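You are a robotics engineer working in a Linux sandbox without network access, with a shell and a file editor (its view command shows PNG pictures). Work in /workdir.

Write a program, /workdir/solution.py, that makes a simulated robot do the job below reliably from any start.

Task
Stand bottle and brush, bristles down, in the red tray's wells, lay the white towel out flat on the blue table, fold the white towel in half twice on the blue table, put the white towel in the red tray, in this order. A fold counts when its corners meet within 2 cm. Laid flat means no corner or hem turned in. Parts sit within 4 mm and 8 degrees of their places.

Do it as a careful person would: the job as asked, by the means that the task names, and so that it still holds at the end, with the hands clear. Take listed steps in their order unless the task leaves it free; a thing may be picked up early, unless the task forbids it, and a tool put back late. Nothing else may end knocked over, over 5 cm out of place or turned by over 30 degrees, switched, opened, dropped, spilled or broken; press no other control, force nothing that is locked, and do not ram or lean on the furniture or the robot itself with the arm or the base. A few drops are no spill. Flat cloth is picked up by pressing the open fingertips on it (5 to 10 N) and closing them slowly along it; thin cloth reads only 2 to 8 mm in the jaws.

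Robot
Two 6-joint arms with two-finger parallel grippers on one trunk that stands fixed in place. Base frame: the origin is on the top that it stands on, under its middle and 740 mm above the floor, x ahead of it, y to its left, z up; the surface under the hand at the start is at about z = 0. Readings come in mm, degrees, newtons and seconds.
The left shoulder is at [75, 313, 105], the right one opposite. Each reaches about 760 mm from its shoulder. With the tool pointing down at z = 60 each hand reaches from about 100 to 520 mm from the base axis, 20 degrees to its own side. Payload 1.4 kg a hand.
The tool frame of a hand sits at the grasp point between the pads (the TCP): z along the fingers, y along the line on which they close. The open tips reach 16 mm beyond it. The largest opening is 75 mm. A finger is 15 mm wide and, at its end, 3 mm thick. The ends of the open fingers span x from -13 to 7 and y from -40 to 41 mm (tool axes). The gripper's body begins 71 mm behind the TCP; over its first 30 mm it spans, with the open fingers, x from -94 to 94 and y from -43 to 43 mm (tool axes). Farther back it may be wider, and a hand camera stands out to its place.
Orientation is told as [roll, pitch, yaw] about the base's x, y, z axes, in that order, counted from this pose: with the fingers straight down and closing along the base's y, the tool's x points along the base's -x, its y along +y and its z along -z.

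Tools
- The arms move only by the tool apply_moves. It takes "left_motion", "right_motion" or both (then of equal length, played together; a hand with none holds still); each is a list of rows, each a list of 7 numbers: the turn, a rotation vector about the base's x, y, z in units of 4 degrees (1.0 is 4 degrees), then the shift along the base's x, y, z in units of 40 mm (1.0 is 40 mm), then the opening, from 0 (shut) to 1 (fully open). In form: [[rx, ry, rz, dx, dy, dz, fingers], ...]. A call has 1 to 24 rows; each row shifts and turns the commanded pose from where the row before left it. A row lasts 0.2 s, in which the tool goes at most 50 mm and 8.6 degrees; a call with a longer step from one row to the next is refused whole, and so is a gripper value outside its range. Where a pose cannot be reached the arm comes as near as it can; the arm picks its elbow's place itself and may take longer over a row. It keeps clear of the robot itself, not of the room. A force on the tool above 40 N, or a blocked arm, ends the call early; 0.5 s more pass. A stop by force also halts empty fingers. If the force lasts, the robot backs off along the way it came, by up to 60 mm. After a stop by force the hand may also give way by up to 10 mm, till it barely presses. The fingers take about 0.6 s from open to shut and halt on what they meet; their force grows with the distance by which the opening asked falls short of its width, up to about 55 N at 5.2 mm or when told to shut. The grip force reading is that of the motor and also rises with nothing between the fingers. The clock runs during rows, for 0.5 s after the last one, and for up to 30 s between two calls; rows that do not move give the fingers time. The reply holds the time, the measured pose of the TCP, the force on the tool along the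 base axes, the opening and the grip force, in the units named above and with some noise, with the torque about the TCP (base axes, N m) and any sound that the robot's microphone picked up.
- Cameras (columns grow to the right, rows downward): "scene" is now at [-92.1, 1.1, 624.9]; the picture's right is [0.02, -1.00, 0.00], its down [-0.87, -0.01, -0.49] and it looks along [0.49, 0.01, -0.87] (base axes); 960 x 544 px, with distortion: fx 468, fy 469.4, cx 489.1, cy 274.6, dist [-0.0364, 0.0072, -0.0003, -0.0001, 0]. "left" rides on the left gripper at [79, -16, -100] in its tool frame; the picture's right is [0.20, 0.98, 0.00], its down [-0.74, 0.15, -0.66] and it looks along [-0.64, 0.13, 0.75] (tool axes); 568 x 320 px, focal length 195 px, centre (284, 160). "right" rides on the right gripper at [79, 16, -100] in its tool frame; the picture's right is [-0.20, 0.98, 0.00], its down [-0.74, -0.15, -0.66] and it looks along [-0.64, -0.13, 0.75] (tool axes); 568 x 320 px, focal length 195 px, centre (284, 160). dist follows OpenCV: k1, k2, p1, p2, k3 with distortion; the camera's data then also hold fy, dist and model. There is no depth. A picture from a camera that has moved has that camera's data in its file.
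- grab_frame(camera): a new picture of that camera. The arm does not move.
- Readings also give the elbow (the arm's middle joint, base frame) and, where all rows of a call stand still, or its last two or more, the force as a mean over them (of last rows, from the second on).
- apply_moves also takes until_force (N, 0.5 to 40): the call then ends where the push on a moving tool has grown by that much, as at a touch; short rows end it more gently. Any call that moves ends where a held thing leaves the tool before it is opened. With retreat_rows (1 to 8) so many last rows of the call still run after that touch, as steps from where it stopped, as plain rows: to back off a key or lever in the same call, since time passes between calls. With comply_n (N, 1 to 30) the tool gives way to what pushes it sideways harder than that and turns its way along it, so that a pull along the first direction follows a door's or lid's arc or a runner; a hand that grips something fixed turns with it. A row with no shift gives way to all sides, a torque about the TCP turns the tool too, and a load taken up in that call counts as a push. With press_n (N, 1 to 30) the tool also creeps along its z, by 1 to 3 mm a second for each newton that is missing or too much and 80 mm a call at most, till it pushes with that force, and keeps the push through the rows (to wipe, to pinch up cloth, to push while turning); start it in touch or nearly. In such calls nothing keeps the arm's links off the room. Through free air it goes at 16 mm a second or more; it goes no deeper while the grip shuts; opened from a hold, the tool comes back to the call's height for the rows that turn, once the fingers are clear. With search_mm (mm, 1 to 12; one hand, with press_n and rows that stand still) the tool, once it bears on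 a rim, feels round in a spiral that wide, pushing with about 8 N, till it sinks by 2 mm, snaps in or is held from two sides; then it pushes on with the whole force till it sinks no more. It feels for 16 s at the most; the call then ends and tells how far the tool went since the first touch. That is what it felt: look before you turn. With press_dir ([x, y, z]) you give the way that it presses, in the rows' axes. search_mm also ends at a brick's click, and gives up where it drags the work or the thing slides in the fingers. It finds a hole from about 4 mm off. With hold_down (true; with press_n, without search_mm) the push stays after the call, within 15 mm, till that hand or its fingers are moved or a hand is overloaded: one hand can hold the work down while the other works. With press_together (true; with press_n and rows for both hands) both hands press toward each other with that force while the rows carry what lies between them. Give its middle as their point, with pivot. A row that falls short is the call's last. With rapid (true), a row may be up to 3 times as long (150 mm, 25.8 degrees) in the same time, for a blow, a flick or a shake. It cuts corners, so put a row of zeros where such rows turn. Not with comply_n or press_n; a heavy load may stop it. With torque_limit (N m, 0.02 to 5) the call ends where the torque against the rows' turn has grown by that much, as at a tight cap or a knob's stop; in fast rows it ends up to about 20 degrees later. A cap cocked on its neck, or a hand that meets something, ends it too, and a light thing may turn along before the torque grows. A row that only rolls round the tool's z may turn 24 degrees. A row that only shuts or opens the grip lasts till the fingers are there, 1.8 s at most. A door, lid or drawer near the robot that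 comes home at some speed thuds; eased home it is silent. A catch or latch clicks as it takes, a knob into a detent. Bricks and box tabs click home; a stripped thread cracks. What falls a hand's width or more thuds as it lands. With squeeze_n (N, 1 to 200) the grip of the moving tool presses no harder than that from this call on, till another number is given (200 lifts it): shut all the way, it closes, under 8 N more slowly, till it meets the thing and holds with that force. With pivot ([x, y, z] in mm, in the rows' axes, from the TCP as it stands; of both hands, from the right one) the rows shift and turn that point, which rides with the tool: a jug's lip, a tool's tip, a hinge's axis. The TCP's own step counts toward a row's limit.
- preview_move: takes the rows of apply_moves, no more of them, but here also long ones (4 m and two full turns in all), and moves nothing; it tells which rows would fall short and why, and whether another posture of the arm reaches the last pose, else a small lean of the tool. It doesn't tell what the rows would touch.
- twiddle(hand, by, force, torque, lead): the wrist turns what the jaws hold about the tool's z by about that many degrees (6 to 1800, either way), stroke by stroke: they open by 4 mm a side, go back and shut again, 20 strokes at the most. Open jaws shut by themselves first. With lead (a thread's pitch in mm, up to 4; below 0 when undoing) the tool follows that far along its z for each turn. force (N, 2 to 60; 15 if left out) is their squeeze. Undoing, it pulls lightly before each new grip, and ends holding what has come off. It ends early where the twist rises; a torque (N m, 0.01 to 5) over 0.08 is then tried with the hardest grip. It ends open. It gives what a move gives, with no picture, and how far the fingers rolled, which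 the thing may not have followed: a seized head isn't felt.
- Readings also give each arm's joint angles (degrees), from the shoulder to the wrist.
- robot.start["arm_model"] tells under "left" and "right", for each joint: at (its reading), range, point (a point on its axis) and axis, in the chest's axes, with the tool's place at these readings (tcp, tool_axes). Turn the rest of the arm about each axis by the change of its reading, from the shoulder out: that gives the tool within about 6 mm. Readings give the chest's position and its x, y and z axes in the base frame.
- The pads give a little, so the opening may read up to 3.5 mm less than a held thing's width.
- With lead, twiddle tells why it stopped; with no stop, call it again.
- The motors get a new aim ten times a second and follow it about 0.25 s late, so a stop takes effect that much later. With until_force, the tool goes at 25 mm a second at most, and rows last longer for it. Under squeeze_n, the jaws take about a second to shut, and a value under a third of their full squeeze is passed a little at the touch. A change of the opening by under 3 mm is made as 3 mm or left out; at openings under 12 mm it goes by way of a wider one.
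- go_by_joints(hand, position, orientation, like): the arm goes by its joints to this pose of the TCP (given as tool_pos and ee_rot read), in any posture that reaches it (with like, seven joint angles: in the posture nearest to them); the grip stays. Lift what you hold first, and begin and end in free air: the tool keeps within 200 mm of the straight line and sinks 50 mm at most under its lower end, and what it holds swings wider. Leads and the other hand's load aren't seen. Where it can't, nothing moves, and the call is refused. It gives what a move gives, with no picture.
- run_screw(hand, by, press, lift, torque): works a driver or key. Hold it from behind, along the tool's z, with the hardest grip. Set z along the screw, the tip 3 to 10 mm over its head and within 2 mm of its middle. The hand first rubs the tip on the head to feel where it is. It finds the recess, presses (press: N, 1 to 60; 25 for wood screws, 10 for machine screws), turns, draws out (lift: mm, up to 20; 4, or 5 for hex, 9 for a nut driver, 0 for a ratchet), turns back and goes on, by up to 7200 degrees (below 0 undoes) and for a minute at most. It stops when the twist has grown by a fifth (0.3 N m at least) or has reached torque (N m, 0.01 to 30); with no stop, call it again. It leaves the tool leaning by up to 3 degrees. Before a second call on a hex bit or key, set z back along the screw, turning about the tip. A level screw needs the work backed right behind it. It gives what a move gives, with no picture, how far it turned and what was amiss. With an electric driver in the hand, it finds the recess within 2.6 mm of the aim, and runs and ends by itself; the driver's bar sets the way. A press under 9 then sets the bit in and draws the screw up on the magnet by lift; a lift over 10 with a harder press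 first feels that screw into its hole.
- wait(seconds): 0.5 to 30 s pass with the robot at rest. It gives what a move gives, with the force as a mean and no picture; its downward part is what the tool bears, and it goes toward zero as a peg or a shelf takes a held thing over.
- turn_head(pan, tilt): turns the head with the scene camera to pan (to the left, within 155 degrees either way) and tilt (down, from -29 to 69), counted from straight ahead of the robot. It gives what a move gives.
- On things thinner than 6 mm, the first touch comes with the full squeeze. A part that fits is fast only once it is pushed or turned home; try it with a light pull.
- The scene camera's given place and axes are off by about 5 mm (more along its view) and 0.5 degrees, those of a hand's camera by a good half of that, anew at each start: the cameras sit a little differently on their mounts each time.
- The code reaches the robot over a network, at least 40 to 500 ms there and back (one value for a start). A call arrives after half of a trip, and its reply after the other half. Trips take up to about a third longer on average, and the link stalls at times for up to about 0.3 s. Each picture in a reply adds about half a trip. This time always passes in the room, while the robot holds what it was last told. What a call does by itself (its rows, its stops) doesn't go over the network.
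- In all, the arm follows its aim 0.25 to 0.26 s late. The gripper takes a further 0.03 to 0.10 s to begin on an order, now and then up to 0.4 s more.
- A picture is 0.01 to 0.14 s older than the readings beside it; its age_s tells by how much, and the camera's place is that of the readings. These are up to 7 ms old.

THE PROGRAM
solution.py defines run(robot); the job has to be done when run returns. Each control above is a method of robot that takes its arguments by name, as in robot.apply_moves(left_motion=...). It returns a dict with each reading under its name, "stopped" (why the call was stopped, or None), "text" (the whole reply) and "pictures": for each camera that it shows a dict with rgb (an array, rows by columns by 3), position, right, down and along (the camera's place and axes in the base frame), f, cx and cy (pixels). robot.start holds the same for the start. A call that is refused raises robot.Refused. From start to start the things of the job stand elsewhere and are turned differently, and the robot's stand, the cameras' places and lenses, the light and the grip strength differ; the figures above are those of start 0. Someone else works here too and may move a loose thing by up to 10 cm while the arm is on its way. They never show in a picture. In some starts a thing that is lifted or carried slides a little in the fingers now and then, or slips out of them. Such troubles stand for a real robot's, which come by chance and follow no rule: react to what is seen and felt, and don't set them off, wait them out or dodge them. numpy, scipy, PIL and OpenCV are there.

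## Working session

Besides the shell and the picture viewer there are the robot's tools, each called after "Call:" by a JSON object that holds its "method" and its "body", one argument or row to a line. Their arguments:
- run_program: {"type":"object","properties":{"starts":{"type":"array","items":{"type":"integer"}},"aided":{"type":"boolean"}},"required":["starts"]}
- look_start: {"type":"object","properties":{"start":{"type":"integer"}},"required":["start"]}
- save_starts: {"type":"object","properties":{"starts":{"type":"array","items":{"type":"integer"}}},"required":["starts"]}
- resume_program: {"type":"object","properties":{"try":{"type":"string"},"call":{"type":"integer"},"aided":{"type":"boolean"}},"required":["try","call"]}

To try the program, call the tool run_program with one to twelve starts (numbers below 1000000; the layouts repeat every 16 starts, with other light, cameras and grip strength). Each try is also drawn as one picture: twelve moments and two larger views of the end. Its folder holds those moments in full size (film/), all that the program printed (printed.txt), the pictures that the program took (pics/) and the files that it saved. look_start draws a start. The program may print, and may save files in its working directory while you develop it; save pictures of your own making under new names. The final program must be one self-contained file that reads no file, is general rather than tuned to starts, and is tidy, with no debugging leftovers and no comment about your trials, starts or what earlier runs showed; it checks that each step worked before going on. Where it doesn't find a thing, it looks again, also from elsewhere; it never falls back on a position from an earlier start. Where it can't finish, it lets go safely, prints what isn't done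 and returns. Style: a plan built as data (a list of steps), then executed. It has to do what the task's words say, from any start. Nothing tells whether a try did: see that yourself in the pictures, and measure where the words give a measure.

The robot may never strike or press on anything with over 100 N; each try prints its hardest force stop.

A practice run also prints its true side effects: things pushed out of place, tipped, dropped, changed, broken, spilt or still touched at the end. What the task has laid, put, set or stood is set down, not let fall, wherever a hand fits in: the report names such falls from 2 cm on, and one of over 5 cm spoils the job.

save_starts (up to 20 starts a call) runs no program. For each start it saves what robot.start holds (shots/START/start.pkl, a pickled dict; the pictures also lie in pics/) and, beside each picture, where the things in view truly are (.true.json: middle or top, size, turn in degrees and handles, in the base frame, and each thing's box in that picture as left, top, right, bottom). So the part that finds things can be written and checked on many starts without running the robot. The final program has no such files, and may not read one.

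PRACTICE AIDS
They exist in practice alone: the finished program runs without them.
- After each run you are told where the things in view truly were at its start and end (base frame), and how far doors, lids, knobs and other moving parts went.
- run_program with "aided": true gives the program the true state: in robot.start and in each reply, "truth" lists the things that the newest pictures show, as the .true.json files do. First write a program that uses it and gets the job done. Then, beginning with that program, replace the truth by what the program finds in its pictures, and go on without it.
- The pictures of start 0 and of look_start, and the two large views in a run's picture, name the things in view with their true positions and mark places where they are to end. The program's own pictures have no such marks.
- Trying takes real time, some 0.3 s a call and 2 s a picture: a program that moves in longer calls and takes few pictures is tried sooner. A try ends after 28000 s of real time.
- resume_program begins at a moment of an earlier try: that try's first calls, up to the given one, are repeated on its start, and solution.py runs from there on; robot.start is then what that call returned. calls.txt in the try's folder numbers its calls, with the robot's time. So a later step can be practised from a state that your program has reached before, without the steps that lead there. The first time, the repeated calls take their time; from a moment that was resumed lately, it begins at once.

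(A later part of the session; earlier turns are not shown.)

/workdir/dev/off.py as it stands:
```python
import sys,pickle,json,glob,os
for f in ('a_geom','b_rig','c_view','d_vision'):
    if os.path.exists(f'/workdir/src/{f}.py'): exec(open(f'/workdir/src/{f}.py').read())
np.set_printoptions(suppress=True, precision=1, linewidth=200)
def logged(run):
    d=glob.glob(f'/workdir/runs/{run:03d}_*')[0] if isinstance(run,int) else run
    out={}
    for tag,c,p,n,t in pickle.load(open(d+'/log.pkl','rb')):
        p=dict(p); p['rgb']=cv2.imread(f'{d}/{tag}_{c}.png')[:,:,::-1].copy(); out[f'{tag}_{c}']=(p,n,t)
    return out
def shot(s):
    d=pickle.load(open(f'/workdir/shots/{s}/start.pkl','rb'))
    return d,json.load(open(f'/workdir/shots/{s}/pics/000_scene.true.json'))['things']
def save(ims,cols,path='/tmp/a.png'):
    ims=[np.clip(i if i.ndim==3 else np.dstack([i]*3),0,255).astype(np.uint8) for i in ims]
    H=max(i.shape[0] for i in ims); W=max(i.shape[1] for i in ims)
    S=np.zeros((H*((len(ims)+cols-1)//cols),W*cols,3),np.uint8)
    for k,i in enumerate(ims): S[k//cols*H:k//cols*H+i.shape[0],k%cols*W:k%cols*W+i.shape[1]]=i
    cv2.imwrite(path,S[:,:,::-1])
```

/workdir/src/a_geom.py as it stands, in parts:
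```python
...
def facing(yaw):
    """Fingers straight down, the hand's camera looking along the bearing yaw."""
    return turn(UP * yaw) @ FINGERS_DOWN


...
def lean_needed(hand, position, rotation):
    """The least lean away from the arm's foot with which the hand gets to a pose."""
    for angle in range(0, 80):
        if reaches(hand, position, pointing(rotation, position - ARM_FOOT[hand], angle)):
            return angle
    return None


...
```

View /tmp/a.png

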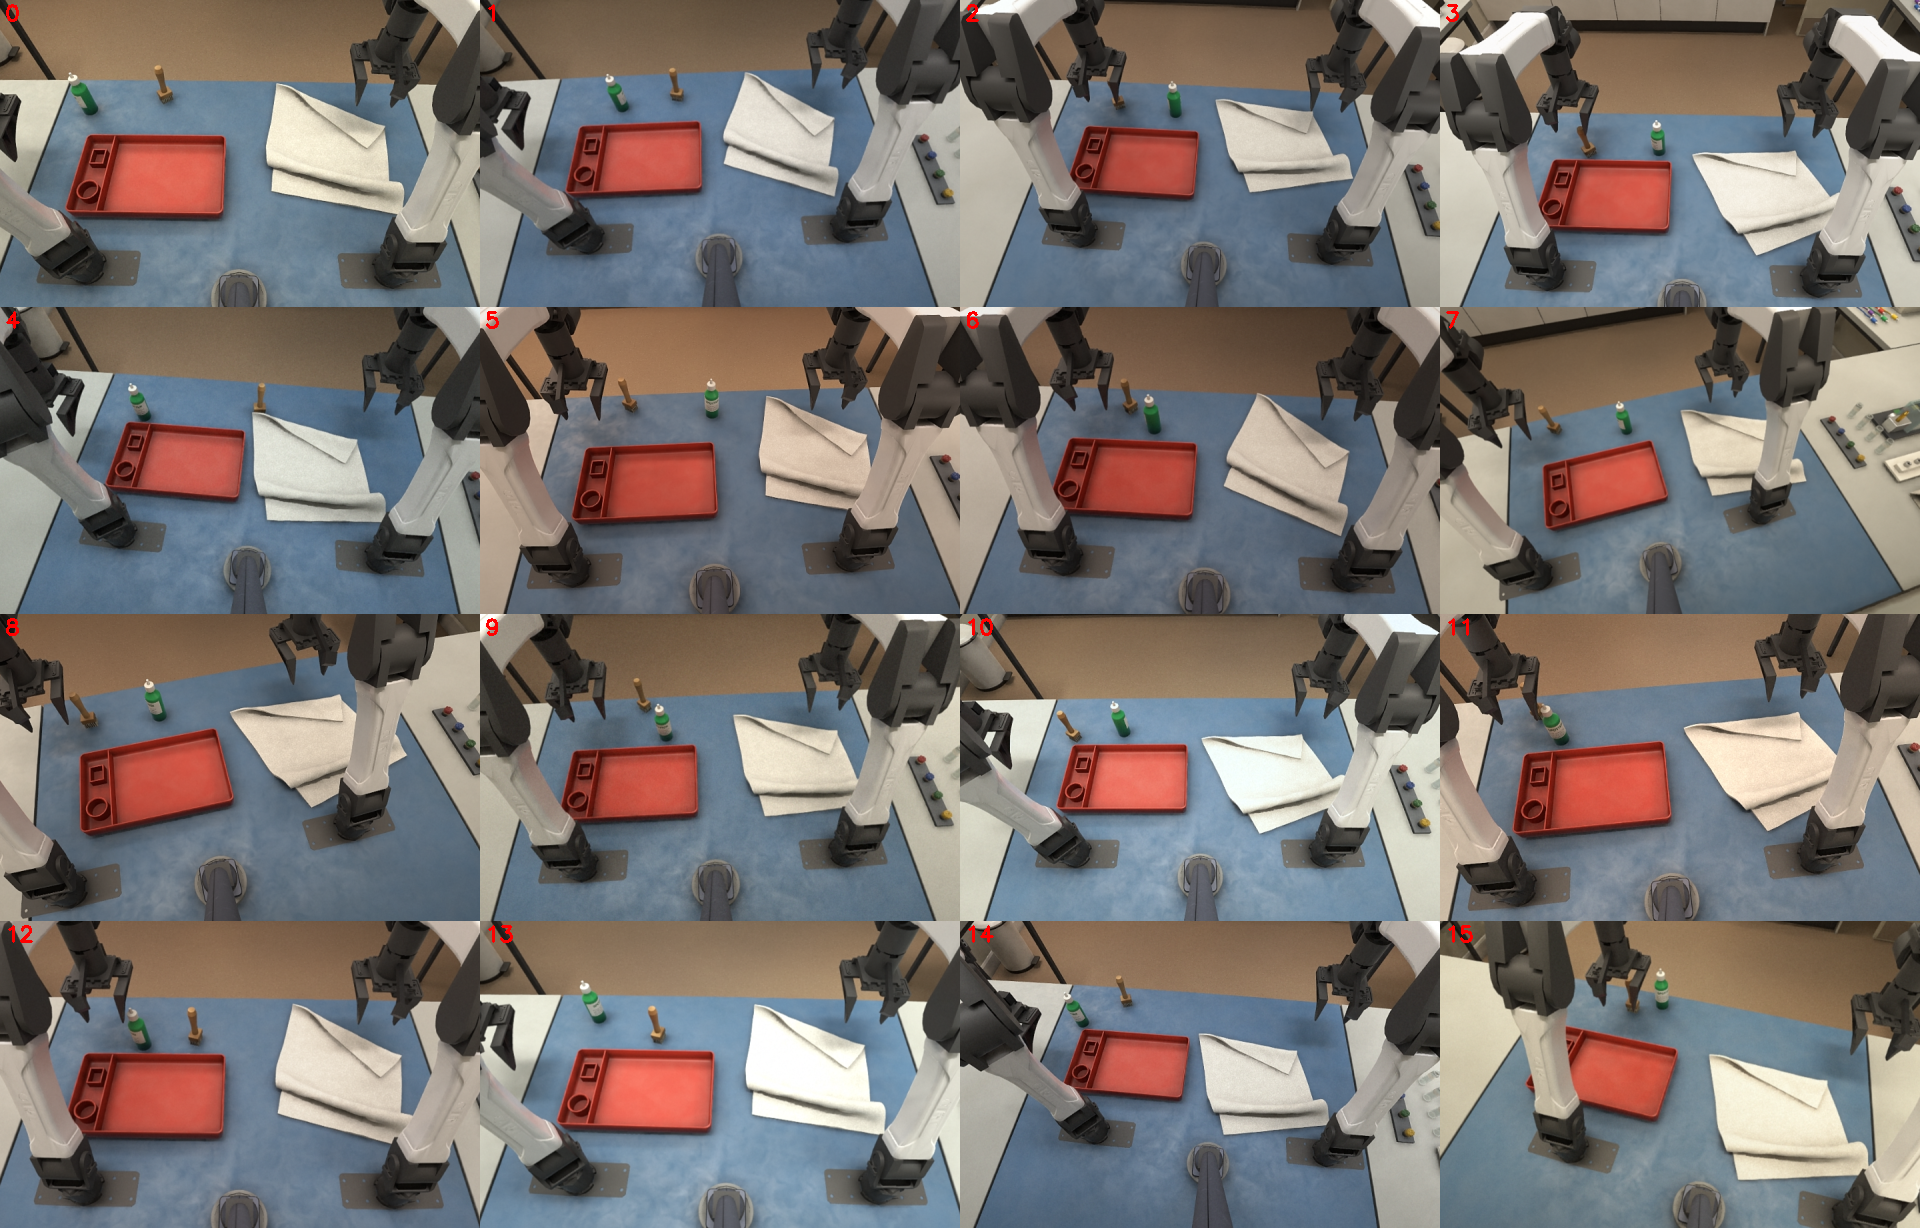

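```bash
cd /workdir; cat dev/lib0.py; for e in e3 e4 e5 e6 e7 e8 e9; do echo "#### $e"; cat dev/$e.py; done
```

```text
import numpy as np, time, pickle, cv2
from scipy.spatial.transform import Rotation as Ro
HANDS=('left','right')
DOWN=np.diag([-1.,1,-1])
def tool(az,tilt,roll=0):
    return Ro.from_euler('ZY',[az,-tilt],degrees=True).as_matrix()@DOWN@Ro.from_euler('z',roll,degrees=True).as_matrix()
def rv(R): return Ro.from_matrix(R).as_rotvec(degrees=True)
def rot(v): return Ro.from_rotvec(v,degrees=True).as_matrix()
class Bot:
    def __init__(s,robot):
        s.r=robot; s.now=robot.start; s.log=[]
        s.aim={h:s.pose(h) for h in HANDS}
        s.grip={h:min(1,max(0,s.now[h+'_opening']/75.)) if s.now[h+'_opening']>12 else 0 for h in HANDS}
    def pose(s,h):
        return np.array(s.now[h+'_tool_pos'],float),Ro.from_euler('xyz',s.now[h+'_ee_rot'],degrees=True).as_matrix()@DOWN
    def show(s,tag,hs=HANDS):
        n=s.now
        print(f"{tag:14s} t={n['clock']}",*[f"{h[0].upper()} {n[h+'_tool_pos']} {n[h+'_ee_rot']} F{n[h+'_contact_force']} o{n[h+'_opening']} g{n[h+'_finger_force']}" for h in hs],(n['stopped'] or '')[:40],*[v for k,v in n.items() if 'reach' in k])
    def play(s,rows,**kw):
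        n=max(len(r) for r in rows.values())
        for i in range(0,n,24):
            s.now=s.r.apply_moves(**{h+'_motion':[list(map(float,x)) for x in r[i:i+24]] for h,r in rows.items()},**kw)
            if s.now['stopped']: break
        for h,r in rows.items():
            s.grip[h]=r[-1][6]
            if s.now['stopped'] or 'press_n' in kw: s.aim[h]=s.pose(h)
            else:
                p,R=s.aim[h]
                for x in r: p=p+np.array(x[3:6])*40; R=rot(np.array(x[:3])*4)@R
                s.aim[h]=(p,R)
    def path(s,paths,step=35,turn=7.5,grip=None,**kw):
        cur={h:s.aim[h] for h in paths}; rows={h:[] for h in paths}
        for k in range(len(next(iter(paths.values())))):
            d={h:(np.array(w[k][0],float)-cur[h][0],rv((cur[h][1] if w[k][1] is None else w[k][1])@cur[h][1].T)) for h,w in paths.items()}
            n=max(1,int(np.ceil(max(max(np.linalg.norm(a)/step,np.linalg.norm(b)/turn) for a,b in d.values()))))
            for h,(a,b) in d.items():
                rows[h]+=[[*(b/n/4),*(a/n/40),s.grip[h] if grip is None else grip]]*n
                cur[h]=(cur[h][0]+a,rot(b)@cur[h][1])
        s.play(rows,**kw)
    def go(s,h,p,R=None,**kw): s.path({h:[(p,R)]},**kw)
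    def by(s,h,d,**kw): s.path({h:[(s.aim[h][0]+np.array(d),None)]},**kw)
    def joints(s,h,p,R):
        s.now=s.r.go_by_joints(hand=h,position=list(map(float,p)),orientation=list(map(float,Ro.from_matrix(R@DOWN).as_euler('xyz',degrees=True))))
        s.aim[h]=s.pose(h)
    def fingers(s,h,g,n=1,**kw):
        g0=s.grip[h]
        s.play({h:[[0]*6+[g0+(g-g0)*(i+1)/n] for i in range(n)]},**kw)
    def pic(s,c,tag=None):
        r=s.r.grab_frame(camera=c); p=r['pictures'][c]
        s.truth=r.get('truth')
        if tag: cv2.imwrite(f'{tag}_{c}.png',p['rgb'][:,:,::-1])
        s.log.append((tag,c,{k:v for k,v in p.items() if k!='rgb'},{k:v for k,v in s.now.items() if k not in('pictures','text')},s.truth))
        pickle.dump(s.log,open('log.pkl','wb'))
        return p
    def towel(s,tag=None):
        s.pic('scene',tag)
        t=s.truth if isinstance(s.truth,list) else s.truth['things']
        for x in t:
            if 'towel' in x['name']:
                c=np.array(x['own_corners']); print('  towel',tag,x['own_corners'],x['top_z'],x['lies_open'],'sides',np.linalg.norm(c-np.roll(c,-1,0),axis=1).round(), {k:v for k,v in x.items() if k not in('name','centre','corners','top_z','own_corners','lies_open','box')}); return c
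BASE={'left':np.array([60.,300]),'right':np.array([60.,-300])}
def azim(h,p):
    d=np.array(p[:2])-BASE[h]; return np.degrees(np.arctan2(d[1],d[0])),np.linalg.norm(d)
def leaned(h,p,az,lean):
    a=np.radians(azim(h,p)[0]); return rot(lean*np.array([np.sin(a),-np.cos(a),0]))@tool(az,0)
def need(h,p):
    r=azim(h,p)[1]
    for t in range(0,91,2):
        a=np.radians(t)
        wr=r-20-240*np.sin(a)+44*np.cos(a); wz=p[2]-105+240*np.cos(a)+44*np.sin(a)
        d=np.hypot(wr,wz)
        if d>503: continue
        fore=np.degrees(np.arctan2(wz,wr)-np.arccos(np.clip((d*d+252.3**2-264**2)/(2*d*252.3),-1,1)))-13.75
        if fore-(t-90)<84: return t
    return 90
def settle(b,T,tol=1.5,n=3,axes=(1,1,1)):
    for i in range(n):
        e={h:(np.array(T[h])-b.pose(h)[0])*axes for h in T}
        if max(np.linalg.norm(x) for x in e.values())<tol: break
        b.path({h:[(b.aim[h][0]+e[h],None)] for h in T})
def land(b,h,p,R,op,press=7,top=40,tag=None):
    b.go(h,[p[0],p[1],70],R,grip=op/75)
    b.go(h,[p[0],p[1],top])
    e=np.array([p[0],p[1],top])-b.pose(h)[0]
    if tag: b.show('hover',[h]); b.pic(h,tag+'h')
    b.by(h,e+[0,0,20-top],step=6,until_force=12); b.show('down',[h])
    b.play({h:[[0]*6+[op/75]]*7},press_n=press,press_dir=[0,0,-1]); b.show('pressed',[h])
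def pinch(b,h,p,R,op,tag=None,press=7,shift=np.zeros(3),n=None,top=40,**kw):
    land(b,h,p,R,op,press,top,tag)
    if tag: b.pic(h,tag+'a')
    g=op/75; n=n or int(op/12)
    b.play({h:[[0]*6+[g]]*2+[[0]*3+list(shift/n/40)+[g*(1-(i+1)/n)] for i in range(n)]+[[0]*7]*3},press_n=press,press_dir=[0,0,-1],**kw); b.show('pinched',[h])
    if b.now['stopped']: print(b.now['stopped'])
    if tag: b.pic(h,tag+'b')
def both(b,ws,**k): b.path({h:[w[h] for w in ws] for h in ws[0]},**k)
def ori(h,p,az): return (np.array(p,float),leaned(h,p,az,need(h,p)+3))
def park(b,hs=HANDS):
    b.path({h:[([200,480*(1 if h=='left' else -1),170],tool(50*(1 if h=='left' else -1),20))] for h in hs},step=45)
def unit(v): v=np.array(v,float); v[2]=0; return v/np.linalg.norm(v)
def ang(v): return np.degrees(np.arctan2(v[1],v[0]))
def edge_pinch(b,h,e,v,az,op,inner,phi,mode,tag,press=7,n=None):
    axis=np.cross([0,0,-1.],v)
    R=rot(axis*phi)@tool(az,0)
    w=R[:,1]*np.sign(R[:,1]@v)
    p=e+v*(inner-op/2*(w@v))-R[:,2]*16
    pinch(b,h,p,R,op,tag,shift=v*op/2*mode,press=press,n=n,top=42+op/2*np.sin(np.radians(phi)))
def sync(b):
    for h in HANDS: b.aim[h]=b.pose(h)
def unpress(b,h,dz=25):
    b.by(h,[0,0,dz]); b.aim[h]=b.pose(h)
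def squeeze(b,h):
    for i in range(2):
        if b.now[h+'_finger_force']>45: break
        b.play({h:[[0]*7]}); b.show('resq',[h])
#### e3
def run(robot):
    b=Bot(robot)
    c=b.towel('00')
    NL,NR,FL,FR=c[3],c[0],c[2],c[1]
    u=unit(FL+FR-NL-NR); v=np.array([-u[1],u[0],0])
    b.path({'left':[([250,250,170],tool(0,20)),([220,20,120],tool(-90,0))],'right':[([250,-450,150],tool(-60,10)),([220,-420,120],tool(-90,0))]})
    P={'left':NL+u*8-v*15,'right':NR+u*8+v*15}
    for h in HANDS:
        pinch(b,h,P[h],tool(ang(-v),0),40,'01',shift=u*18)
    S={h:b.pose(h)[0] for h in HANDS}
    E={'left':FL-u*18-v*15,'right':FR-u*18+v*15}
    def way(t,z):
        o={}
        for h in HANDS:
            p=S[h]+(E[h]-S[h])*t; p[2]=z
            o[h]=(p,leaned(h,p,ang(-v),need(h,p)+3))
        return o
    def do(ws,**k): b.path({h:[w[h] for w in ws] for h in HANDS},**k)
    def look(tag): b.show(tag); b.towel(tag); b.pic('left',tag)
    do([way(.1,65),way(.3,115),way(.5,140)],step=20); look('02')
    do([way(.7,120),way(.85,85)],step=15); look('03')
    do([way(.95,50),way(1,28)],step=10); look('04'); b.pic('right','04')
    b.play({h:[[0]*6+[.35]]*2 for h in HANDS}); look('05')
    b.path({h:[(b.aim[h][0]+[0,0,70],leaned(h,b.aim[h][0],-90,need(h,b.aim[h][0]+[0,0,70])+3))] for h in HANDS}); look('06')
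    park(b); c=b.towel('07')
    A=(c[0]+c[1])/2; Bq=(c[2]+c[3])/2
    v=unit(Bq-A); u=np.array([v[1],-v[0],0])
    h='right'
    p=A-u*72+v*12
    b.go(h,[p[0],p[1],100],tool(ang(u),0))
    pinch(b,h,p,tool(ang(u),0),44,'08',shift=v*20)
    s=b.pose(h)[0]; e=Bq-u*72-v*22
    def way(t,z):
        p=s+(e-s)*t; p[2]=z; return p,leaned(h,p,ang(u),need(h,p)+3)
    def look(tag): b.show(tag,[h]); b.towel(tag); b.pic(h,tag)
    b.path({h:[way(.1,80),way(.3,155),way(.5,195)]},step=20); look('09')
    b.path({h:[way(.7,165),way(.85,110),way(.95,60),way(1,35)]},step=15); look('10')
    b.fingers(h,.4,2); b.by(h,[0,0,60]); look('11')
    park(b,[h]); b.towel('12')
#### e4
def run(robot):
    b=Bot(robot)
    h='right'
    b.path({'right':[([250,-450,150],tool(-60,10)),([220,-380,120],tool(-90,0))]})
    for k,(op,inner,where) in enumerate([(30,18,0),(30,24,0),(44,22,0),(44,32,0),(40,44,0),(20,12,0),(30,18,1),(44,30,1)]):
        c=b.towel()
        NL,NR,FL,FR=c[3],c[0],c[2],c[1]
        u=unit(FL+FR-NL-NR); v=np.array([-u[1],u[0],0])
        p=NR+v*15+u*(inner-op/2) if where==0 else NR+u*140+v*(inner-op/2)
        R=tool(ang(-v) if where==0 else ang(u),0)
        print('---',op,inner,where)
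        b.go(h,[p[0],p[1],80],R)
        pinch(b,h,p,R,op,f'{k:02d}')
        b.by(h,[0,0,50]); b.show('lift',[h]); b.pic(h,f'{k:02d}c'); b.towel()
        b.by(h,[0,0,-42]); b.fingers(h,.5,2); b.by(h,[0,0,60])
#### e5
def run(robot):
    b=Bot(robot)
    c=b.towel('00')
    park(b,['right'])
    b.go('left',[250,300,170],tool(0,20)); b.go('left',[250,0,130],tool(-20,10))
    w=unit(c[3]-c[2]); u2=np.array([-w[1],w[0],0])
    pinch(b,'left',c[2]+u2*13+w*28,tool(ang(u2),0),44,'01',n=6)
    b.path({'left':[ori('left',b.aim['left'][0]+[0,10,50],ang(u2)),ori('left',[190,20,100],-30)]},step=20)
    c=b.towel('02')
    u=unit(c[1]-b.pose('left')[0]); v=np.array([u[1],-u[0],0])
    b.go('right',[450,-250,150],tool(10,25))
    pinch(b,'right',c[1]-u*24+v*27,tool(ang(u),22),44,'03',n=6)
    b.by('right',[0,0,30]); b.show('lifted')
    S={h:b.pose(h)[0] for h in HANDS}
    m0=(S['left']+S['right'])/2; d=S['right']-S['left']; w0=np.linalg.norm(d[:2]); a0=ang(d)
    m1=np.array([490,-208,325]); W=378
    def way(m,a,w,t=1):
        e=np.array([np.cos(np.radians(a)),np.sin(np.radians(a)),0])*w/2+[0,0,d[2]/2*(1-t)]
        return {'left':ori('left',m-e,-30-60*t),'right':ori('right',m+e,(a0+10)*(1-t)-90*t)}
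    both(b,[way(m0+(m1-m0)*[t,t,t**.7],a0+(-90-a0)*t,w0+(W-w0)*t,t) for t in np.linspace(0,1,9)[1:]],step=25); b.show('hang'); b.towel('04')
    both(b,[way(np.array([510,-208,285]),-90,W)]+[way(np.array([510-285*t,-208,285-255*t]),-90,W) for t in (.25,.5,.75,1)],step=20); b.show('lay'); b.towel('05'); b.pic('left','05'); b.pic('right','05')
    b.play({h:[[0]*6+[.9]]*2 for h in HANDS}); b.pic('left','05x')
    b.path({h:[(b.aim[h][0]+[0,0,80],None)] for h in HANDS})
    c=b.towel('06')
    NL,NR,FL,FR=c[2],c[1],c[3],c[0]
    u=unit(FL+FR-NL-NR); v=np.array([-u[1],u[0],0])
    P={'left':NL+u*25-v*14,'right':NR+u*25+v*14}
    for h in HANDS:
        pinch(b,h,P[h],tool(ang(-v),0),42,'07',shift=u*18,n=6)
    S={h:b.pose(h)[0] for h in HANDS}
    dd=(FL+FR-NL-NR)/2; dd[2]=0
    def way(t,z):
        return {h:ori(h,np.r_[(S[h]+(dd-u*78)*t)[:2],z],ang(-v)) for h in HANDS}
    def look(tag): b.show(tag); b.towel(tag); b.pic('left',tag)
    both(b,[way(.05,55),way(.25,100),way(.5,120),way(.7,105),way(.85,75)],step=18); look('08')
    both(b,[way(.95,50),way(1,34)],step=10); look('09'); b.pic('right','09')
    b.play({h:[[0]*6+[1]]*2 for h in HANDS}); look('09x')
    b.path({h:[ori(h,b.aim[h][0]+[0,0,70],-90)] for h in HANDS}); look('10')
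    park(b); c=b.towel('11')
#### e6
def run(robot):
    b=Bot(robot); h='right'
    b.go(h,[380,-420,120],tool(0,10))
    for k,(op,inner,phi,mode,n) in enumerate([(50,32,12,.9,6),(50,32,12,0,6),(50,32,22,.9,6),(56,44,10,.9,7),(50,56,0,.9,6),(44,24,15,.9,5)]):
        c=b.towel()
        A=(c[0]+c[1])/2; Bq=(c[2]+c[3])/2
        v=unit(Bq-A); u=np.array([v[1],-v[0],0])
        print('---',op,inner,phi,mode)
        edge_pinch(b,h,A-u*72,v,ang(u),op,inner,phi,mode,f'{k:02d}',n=n)
        s=b.aim[h][0].copy(); s[2]=30
        b.go(h,s+v*25+[0,0,90],tool(ang(u),5),step=20); b.show('lift',[h]); b.pic(h,f'{k:02d}c'); b.towel()
        b.go(h,s-v*8,tool(ang(u),0),step=20); b.fingers(h,.6,2); b.by(h,-v*25+[0,0,10]); b.by(h,[0,0,50]); b.pic(h,f'{k:02d}d')
#### e7
def run(robot):
    b=Bot(robot)
    W=382
    def way(x,z): return {'left':ori('left',[x,-208+W/2,z],-90),'right':ori('right',[x,-208-W/2,z],-90)}
    def look(tag): b.show(tag); b.towel(tag); b.pic('left',tag)
    both(b,[way(380,325),way(260,325),way(150,325)],step=25); look('01')
    both(b,[way(165,290),way(270,215)],step=15); look('02')
    both(b,[way(370,130),way(440,60),way(480,34)],step=18); look('03')
    b.play({h:[[0]*6+[.8]]*2 for h in HANDS})
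    b.path({h:[ori(h,b.aim[h][0]+[0,0,70],-90)] for h in HANDS})
    both(b,[way(200,110)])
    c=b.towel('06')
    NL,NR,FL,FR=c[3],c[0],c[2],c[1]
    u=unit(FL+FR-NL-NR); v=np.array([-u[1],u[0],0])
    P={'left':NL-v*14,'right':NR+v*14}
    for h in HANDS:
        edge_pinch(b,h,P[h],u,ang(-v),42,24,8,.9,'07',n=6); squeeze(b,h)
        unpress(b,h,15)
    S={h:b.pose(h)[0] for h in HANDS}
    dd=(FL+FR-NL-NR)/2; dd[2]=0
    def way(t,z):
        return {h:ori(h,np.r_[(S[h]+(dd-u*44)*t)[:2],z],ang(-v)) for h in HANDS}
    both(b,[way(.08,65),way(.28,115),way(.5,135),way(.7,118),way(.85,85)],step=18); look('08')
    both(b,[way(.95,52),way(1,32)],step=10); look('09'); b.pic('right','09')
    b.play({h:[[0]*6+[.6]]*2 for h in HANDS}); look('09x')
    b.path({h:[ori(h,b.aim[h][0]+u*30+[0,0,3],-90),ori(h,b.aim[h][0]+u*30+[0,0,70],-90)] for h in HANDS},step=12); look('10')
    park(b); c=b.towel('11')
#### e8
def run(robot):
    b=Bot(robot)
    c=b.towel('00')
    def look(tag,h='right'): b.show(tag,[h]); c=b.towel(tag); b.pic(h,tag); return c
    # pat and slide
    P={'right':c[0]+[-30,25,0],'left':c[3]+[-25,-25,0]}
    for h in HANDS:
        land(b,h,P[h],ori(h,np.r_[P[h][:2],50],-45)[1],10,press=5)
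    c=look('01')
    b.play({h:[[0,0,0,-15/40,0,0,10/75]]*10 for h in HANDS},press_n=5,press_dir=[0,0,-1]); b.show('slid')
    c=look('01x')
    b.path({h:[(b.aim[h][0]+[0,0,60],None)] for h in HANDS}); sync(b)
    park(b,['left']); c=look('02')
    # pinch
    v=unit(c[2]-c[1]); u=np.array([v[1],-v[0],0])
    e=c[1]-u*55
    edge_pinch(b,'right',e,v,ang(u),50,34,10,.9,'03',n=6); unpress(b,'right',15)
    c=look('04')
    if b.now['right_opening']<1: return
    S=b.pose('right')[0]; E=c[2]-u*55-v*22
    def way(t,z): return ori('right',np.r_[(S+(E-S)*t)[:2],z],ang(u))
    b.path({'right':[way(.08,80),way(.28,150)]},step=18); look('05')
    b.path({'right':[way(.5,180),way(.7,150),way(.85,105)]},step=18); look('06')
    b.path({'right':[way(.95,62),way(1,40)]},step=10); look('07')
    b.play({'right':[[0]*6+[.6]]*2}); look('08')
    b.path({'right':[(b.aim['right'][0]+v*35,None),ori('right',b.aim['right'][0]+v*35+[0,0,70],0)]},step=12)
    park(b); c=b.towel('09')
#### e9
def run(robot):
    b=Bot(robot)
    def look(tag,h='right'): b.show(tag,[h]); c=b.towel(tag); b.pic(h,tag); return c
    c=b.towel('02')
    v=unit(c[1]-c[2]); u=np.array([-v[1],v[0],0])
    e=c[2]-u*30
    b.go('right',[330,-200,120],tool(0,0))
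    edge_pinch(b,'right',e,v,ang(u),46,28,10,.9,'03',n=6); unpress(b,'right',15)
    c=look('04')
    if b.now['right_opening']<1: return
    S=b.pose('right')[0]; E=c[1]-u*27+v*0
    def way(t,z,f): return (np.r_[(S+(E-S)*t)[:2],z],rot(np.cross([0,0,-1.],v)*-f)@tool(ang(u),0))
    b.path({'right':[way(.08,80,-8),way(.28,150,0)]},step=18); look('05')
    b.path({'right':[way(.5,180,10),way(.7,155,20),way(.85,110,35)]},step=18); look('06')
    b.path({'right':[way(.95,65,45),way(1,36,45)]},step=10); look('07')
    b.play({'right':[[0]*6+[.3]]*2}); look('08')
    b.path({'right':[(b.aim['right'][0]+v*25+[0,0,15],None),(b.aim['right'][0]+v*35+[0,0,70],None)]},step=12)
    park(b); c=b.towel('09')
```

```bash
cd /workdir; cat > /tmp/t.py <<'E'
exec(open('/workdir/dev/off.py').read())
for s in range(16):
    d,t=shot(s)
    am=d['arm_model']
    p=d['pictures']['scene']
    print(s,d['chest position'],am['left'][list(am['left'])[0]] if False else '',np.round(p['position']),round(p['f']),d['head pan, tilt'],d['left_tool_pos'],d['right_tool_pos'],round(d['pictures']['left']['f']),round(d['pictures']['right']['f']))
    for n in ('bottle','brush','towel','red tray'):
        x=[q for q in t if n in q['name']][-1]
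        print('     ',n,x['centre'],x.get('yaw',''),x.get('own_corners',''))
print(json.dumps(d['arm_model'])[:1500])
E
python3 /tmp/t.py; ls runs/019_start0 runs/019_start0/pics | head -60; cat runs/019_start0/printed.txt | cut -c1-200
```

```text
0 [-0.2, 0.1, 105.1]  [-92.   1. 625.] 468 [0.9, 60.5] [242.9, 493.9, 120.5] [396.5, -295.4, 124.8] 195 195
      bottle [471.0, 396.0, 62.0] 180.0 
      brush [511.0, 201.0, 53.0] -144.0 
      towel [343.0, -215.0, 9.0]  [[350.0, -307.0, 9.0], [555.0, -96.0, 18.0], [234.0, -71.0, 3.0], [179.0, -355.0, 3.0]]
      red tray [265.0, 200.0, 18.0] 90.0 
1 [-0.1, -0.0, 105.1]  [-97.  -3. 620.] 405 [-2.4, 64.6] [257.0, 481.0, 120.8] [397.3, -296.0, 124.6] 195 195
      bottle [452.0, 267.0, 62.0] 42.0 
      brush [479.0, 104.0, 53.0] 165.0 
      towel [327.0, -183.0, 9.0]  [[318.0, -276.0, 9.0], [557.0, -104.0, 18.0], [245.0, -23.0, 3.0], [141.0, -293.0, 3.0]]
      red tray [265.0, 200.0, 18.0] 90.0 
2 [-0.2, -0.1, 105.0]  [-96.   4. 621.] 384 [3.6, 63.5] [391.4, 295.8, 122.0] [396.9, -295.6, 123.8] 195 195
      bottle [456.0, 115.0, 62.0] 118.0 
      brush [476.0, 297.0, 53.0] 25.0 
      towel [354.0, -200.0, 9.0]  [[397.0, -282.0, 9.0], [503.0, -8.0, 18.0], [198.0, -110.0, 3.0], [258.0, -394.0, 3.0]]
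      red tray [265.0, 200.0, 18.0] 90.0 
3 [-0.0, 0.2, 105.0]  [-88.   2. 629.] 410 [1.3, 57.4] [397.8, 295.9, 120.7] [396.6, -295.5, 124.4] 195 195
      bottle [426.0, 75.0, 62.0] -162.0 
      brush [414.0, 279.0, 53.0] -138.0 
      towel [285.0, -236.0, 9.0]  [[341.0, -310.0, 9.0], [401.0, -22.0, 18.0], [116.0, -173.0, 3.0], [222.0, -443.0, 3.0]]
      red tray [265.0, 200.0, 18.0] 90.0 
4 [0.1, -0.0, 104.8]  [-96.   6. 621.] 411 [5.2, 63.6] [257.9, 476.2, 126.6] [396.3, -295.4, 124.3] 195 195
      bottle [413.0, 335.0, 62.0] -110.0 
      brush [459.0, 2.0, 53.0] 8.0 
      towel [270.0, -149.0, 9.0]  [[302.0, -236.0, 9.0], [442.0, 22.0, 19.0], [127.0, -39.0, 3.0], [149.0, -328.0, 3.0]]
      red tray [265.0, 200.0, 18.0] 90.0 
5 [-0.0, 0.2, 105.1]  [-94.  -4. 624.] 422 [-3.2, 61.6] [396.1, 296.0, 120.5] [397.0, -296.1, 123.8] 195 195
      bottle [493.0, -15.0, 62.0] -85.0 
      brush [527.0, 221.0, 53.0] -32.0 
      towel [319.0, -284.0, 9.0]  [[321.0, -377.0, 9.0], [538.0, -178.0, 18.0], [219.0, -135.0, 3.0], [147.0, -416.0, 3.0]]
      red tray [265.0, 150.0, 18.0] 90.0 
6 [-0.1, 0.1, 105.0]  [-94.   4. 624.] 440 [3.3, 61.6] [397.0, 295.5, 120.4] [396.8, -296.2, 124.4] 195 195
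      bottle [431.0, 157.0, 62.0] 112.0 
      brush [498.0, 232.0, 53.0] -131.0 
      towel [336.0, -199.0, 9.0]  [[324.0, -291.0, 9.0], [569.0, -129.0, 18.0], [260.0, -36.0, 3.0], [146.0, -302.0, 3.0]]
      red tray [265.0, 200.0, 18.0] 90.0 
7 [-0.0, 0.1, 105.0]  [-99. -18. 621.] 354 [-16.4, 64.2] [397.0, 295.4, 126.5] [392.9, -295.5, 125.7] 195 195
      bottle [450.0, 3.0, 62.0] 151.0 
      brush [516.0, 230.0, 53.0] -33.0 
      towel [265.0, -324.0, 9.0]  [[280.0, -415.0, 9.0], [468.0, -189.0, 18.0], [146.0, -188.0, 3.0], [112.0, -476.0, 3.0]]
      red tray [265.0, 100.0, 18.0] 90.0 
8 [-0.1, -0.1, 105.0]  [-99. -15. 620.] 449 [-13.6, 64.5] [396.2, 295.4, 121.7] [397.6, -295.4, 124.7] 195 195
      bottle [464.0, 70.0, 62.0] -161.0 
      brush [482.0, 248.0, 53.0] 1.0 
      towel [281.0, -312.0, 9.0]  [[329.0, -391.0, 9.0], [418.0, -111.0, 18.0], [119.0, -232.0, 3.0], [197.0, -511.0, 3.0]]
      red tray [265.0, 100.0, 18.0] 90.0 
9 [-0.1, 0.0, 105.1]  [-96.  -4. 622.] 412 [-3.4, 63.4] [398.0, 295.5, 127.6] [397.0, -295.8, 124.5] 195 195
      bottle [423.0, 122.0, 62.0] -107.0 
      brush [537.0, 190.0, 53.0] 138.0 
      towel [300.0, -242.0, 9.0]  [[330.0, -330.0, 9.0], [477.0, -75.0, 18.0], [160.0, -129.0, 3.0], [175.0, -418.0, 3.0]]
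      red tray [265.0, 200.0, 18.0] 90.0 
10 [0.1, -0.0, 105.0]  [-96.   0. 621.] 388 [0.4, 63.6] [241.0, 496.2, 121.1] [398.8, -295.8, 124.4] 195 195
      bottle [436.0, 232.0, 62.0] 79.0 
      brush [416.0, 381.0, 53.0] 150.0 
      towel [277.0, -216.0, 9.0]  [[331.0, -292.0, 9.0], [397.0, -5.0, 18.0], [109.0, -149.0, 3.0], [209.0, -421.0, 3.0]]
      red tray [265.0, 200.0, 18.0] 90.0 
11 [-0.0, -0.1, 105.1]  [-96.  -7. 622.] 459 [-5.9, 63.0] [397.1, 295.3, 124.1] [395.7, -296.4, 124.6] 195 195
      bottle [423.0, 241.0, 62.0] -60.0 
      brush [512.0, 304.0, 53.0] 76.0 
      towel [294.0, -281.0, 9.0]  [[349.0, -356.0, 9.0], [411.0, -68.0, 18.0], [125.0, -217.0, 3.0], [230.0, -487.0, 3.0]]
      red tray [265.0, 150.0, 18.0] 90.0 
12 [0.1, 0.0, 104.9]  [-94.   0. 624.] 477 [0.0, 61.7] [397.1, 295.5, 120.7] [396.6, -295.7, 124.4] 195 195
      bottle [416.0, 241.0, 62.0] -156.0 
      brush [432.0, 111.0, 53.0] -105.0 
      towel [322.0, -236.0, 9.0]  [[321.0, -329.0, 9.0], [544.0, -138.0, 18.0], [227.0, -83.0, 3.0], [146.0, -362.0, 3.0]]
      red tray [265.0, 200.0, 18.0] 90.0 
13 [0.1, -0.0, 104.9]  [-94.   3. 623.] 467 [2.6, 61.8] [245.5, 490.0, 120.2] [397.0, -296.0, 124.5] 195 195
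      bottle [494.0, 352.0, 62.0] -1.0 
      brush [427.0, 180.0, 53.0] 75.0 
      towel [329.0, -194.0, 9.0]  [[340.0, -286.0, 9.0], [536.0, -66.0, 18.0], [214.0, -54.0, 3.0], [171.0, -341.0, 3.0]]
      red tray [265.0, 200.0, 18.0] 90.0 
14 [0.1, 0.1, 105.2]  [-100.    6.  618.] 362 [6.1, 66.6] [208.1, 518.0, 118.6] [394.5, -295.4, 128.6] 195 195
      bottle [414.0, 442.0, 62.0] -119.0 
      brush [508.0, 315.0, 53.0] 20.0 
      towel [238.0, -129.0, 9.0]  [[279.0, -212.0, 9.0], [391.0, 60.0, 18.0], [83.0, -36.0, 3.0], [138.0, -321.0, 3.0]]
      red tray [265.0, 250.0, 18.0] 90.0 
15 [-0.1, 0.0, 104.9]  [-96.  17. 623.] 436 [14.6, 62.0] [396.4, 295.8, 121.0] [398.4, -295.7, 124.1] 195 195
      bottle [537.0, 229.0, 62.0] -44.0 
      brush [499.0, 307.0, 53.0] 177.0 
      towel [246.0, -147.0, 9.0]  [[295.0, -226.0, 9.0], [380.0, 56.0, 18.0], [83.0, -69.0, 3.0], [165.0, -348.0, 3.0]]
      red tray [265.0, 300.0, 18.0] 90.0 
{"left": {"at": [0.45, 24.74, 0.0, 75.36, 80.28, 89.54, 0.56], "range": [[-148.0, 173.0], [-88.0, 118.0], [0.0, 0.0], [2.0, 175.0], [-88.0, 88.0], [2.0, 178.0], [-118.0, 118.0]], "point": [[60.0, 300.0, -40.9], [80.0, 299.8, 0.0], [80.0, 299.8, 0.0], [190.5, 299.0, 239.8], [442.2, 297.0, 255.9], [481.2, 296.7, 181.6], [441.5, 296.7, 146.6]], "axis": [[0.0, 0.0, -1.0], [0.0079, 1.0, 0.0], [0.0, 0.0, 0.0], [0.0079, 1.0, 0.0], [0.0079, 1.0, 0.0], [0.9999, -0.0079, -0.0067], [0.0068, 0.008, 0.9999]], "slides": [false, false, false, false, false, false, false], "tcp": [396.6, 295.6, 15.9], "tool_axes": [[-1.0, -0.002, 0.0068], [-0.002, 1.0, -0.0079], [-0.0068, -0.008, -0.9999]]}, "right": {"at": [0.5, 25.47, 0.0, 73.6, 81.56, 89.64, 0.64], "range": [[-148.0, 173.0], [-88.0, 118.0], [0.0, 0.0], [2.0, 175.0], [-88.0, 88.0], [2.0, 178.0], [-118.0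, 118.0]], "point": [[60.0, -300.0, -40.9], [80.0, -299.8, 0.0], [80.0, -299.8, 0.0], [193.5, -298.8, 238.4], [444.9, -296.6, 259.0], [483.6, -296.3, 184.6], [443.7, -296.5, 149.7]], "axis": [[0.0, 0.0, 1.0], [-0.0086, 1.0, 0.0], [0.0, 0.0, 0.0], [-0.0086, 1.0, 0.0], [-0.0086, 1.0, 0.0], [-0.9999, -0.0086, 0.0109], [-0.011, 0.0061, -0.9999]], "slides": [false, false, false, false, false, false, false], "tcp": [398.3, -295.6, 19.2], "tool_axes": [[-0.9999, 0.0026, 0.011], [0.0026, 1.0, 0.0061], [-0.011, 0.0061, -0.9999]]}}
runs/019_start0:
00_scene.png
01_left.png
02_left.png
03_left.png
04_left.png
05_left.png
06_left.png
10a_left.png
10b_left.png
10c_left.png
11a_left.png
11b_left.png
11c_left.png
20_scene.png
calls.txt
film
film.png
log.pkl
pics
printed.txt
solution.py

runs/019_start0/pics:
000_left.json
000_left.png
000_right.json
000_right.png
000_scene.json
000_scene.png
003_scene.json
003_scene.png
005_left.json
005_left.png
007_left.json
007_left.png
010_left.json
010_left.png
012_left.json
012_left.png
014_left.json
014_left.png
017_left.json
017_left.png
019_left.json
019_left.png
021_left.json
021_left.png
024_left.json
024_left.png
029_left.json
029_left.png
031_left.json
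031_left.png
033_left.json
033_left.png
040_scene.json
040_scene.png
[0.0, 55.1]
0          t=6.4 L [265.7, 330.7, 107.5] [0.7, -0.5, 1.4] F[-1.9, -0.8, -0.8] o75.1 g0.1 
1          t=8.0 L [297.6, 330.6, 71.0] [0.2, 0.3, 0.0] F[-2.7, 0.5, -1.4] o75.1 g0.0 
2          t=9.7 L [208.5, 329.5, 69.7] [0.1, -0.3, -0.6] F[1.5, -1.0, 1.7] o75.1 g0.1 
3          t=12.7 L [243.6, 298.4, 68.9] [-0.2, 0.3, 59.3] F[0.2, 0.0, 0.4] o75.1 g0.1 
4          t=14.3 L [299.0, 299.9, 70.5] [-0.2, 0.0, 70.5] F[-3.4, 0.1, -1.1] o75.1 g0.1 
5          t=17.6 L [304.6, 329.4, 195.3] [-0.2, -24.7, 0.2] F[-0.8, -0.1, -2.7] o75.1 g0.1 
0          t=23.9 L [466.1, 395.7, 73.1] [-0.1, -24.6, 13.4] F[-4.5, -0.2, -0.9] o75.1 g0.1 
1          t=32.9 L [505.7, 202.1, 76.8] [0.2, -25.2, -12.7] F[-3.9, 0.2, -1.5] o75.1 g0.1 
```

```bash
cd /workdir; cat > /tmp/t.py <<'E'
exec(open('/workdir/dev/off.py').read())
L=logged(19)
save([L[k][0]['rgb'] for k in ('01_left','02_left','04_left','10a_left','10b_left','10c_left','11a_left','11b_left','11c_left')],3)
for z in (30,62,90,130,180):
    print(z,[lean_needed('left',np.array([60+r,300,z]),facing(0)) for r in range(350,660,25)])
print(list(range(350,660,25)))
E
python3 /tmp/t.py
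```

```text
30 [0, 0, 0, 0, 0, 6, 12, 18, 23, 29, 35, 40, 46]
62 [0, 0, 0, 0, 3, 9, 15, 21, 26, 32, 37, 43, 48]
90 [0, 0, 0, 3, 7, 12, 18, 23, 29, 34, 39, 45, 51]
130 [0, 3, 6, 9, 12, 17, 23, 28, 33, 38, 43, 49, 54]
180 [10, 12, 14, 16, 20, 25, 30, 35, 40, 44, 49, 54, 60]
[350, 375, 400, 425, 450, 475, 500, 525, 550, 575, 600, 625, 650]
```

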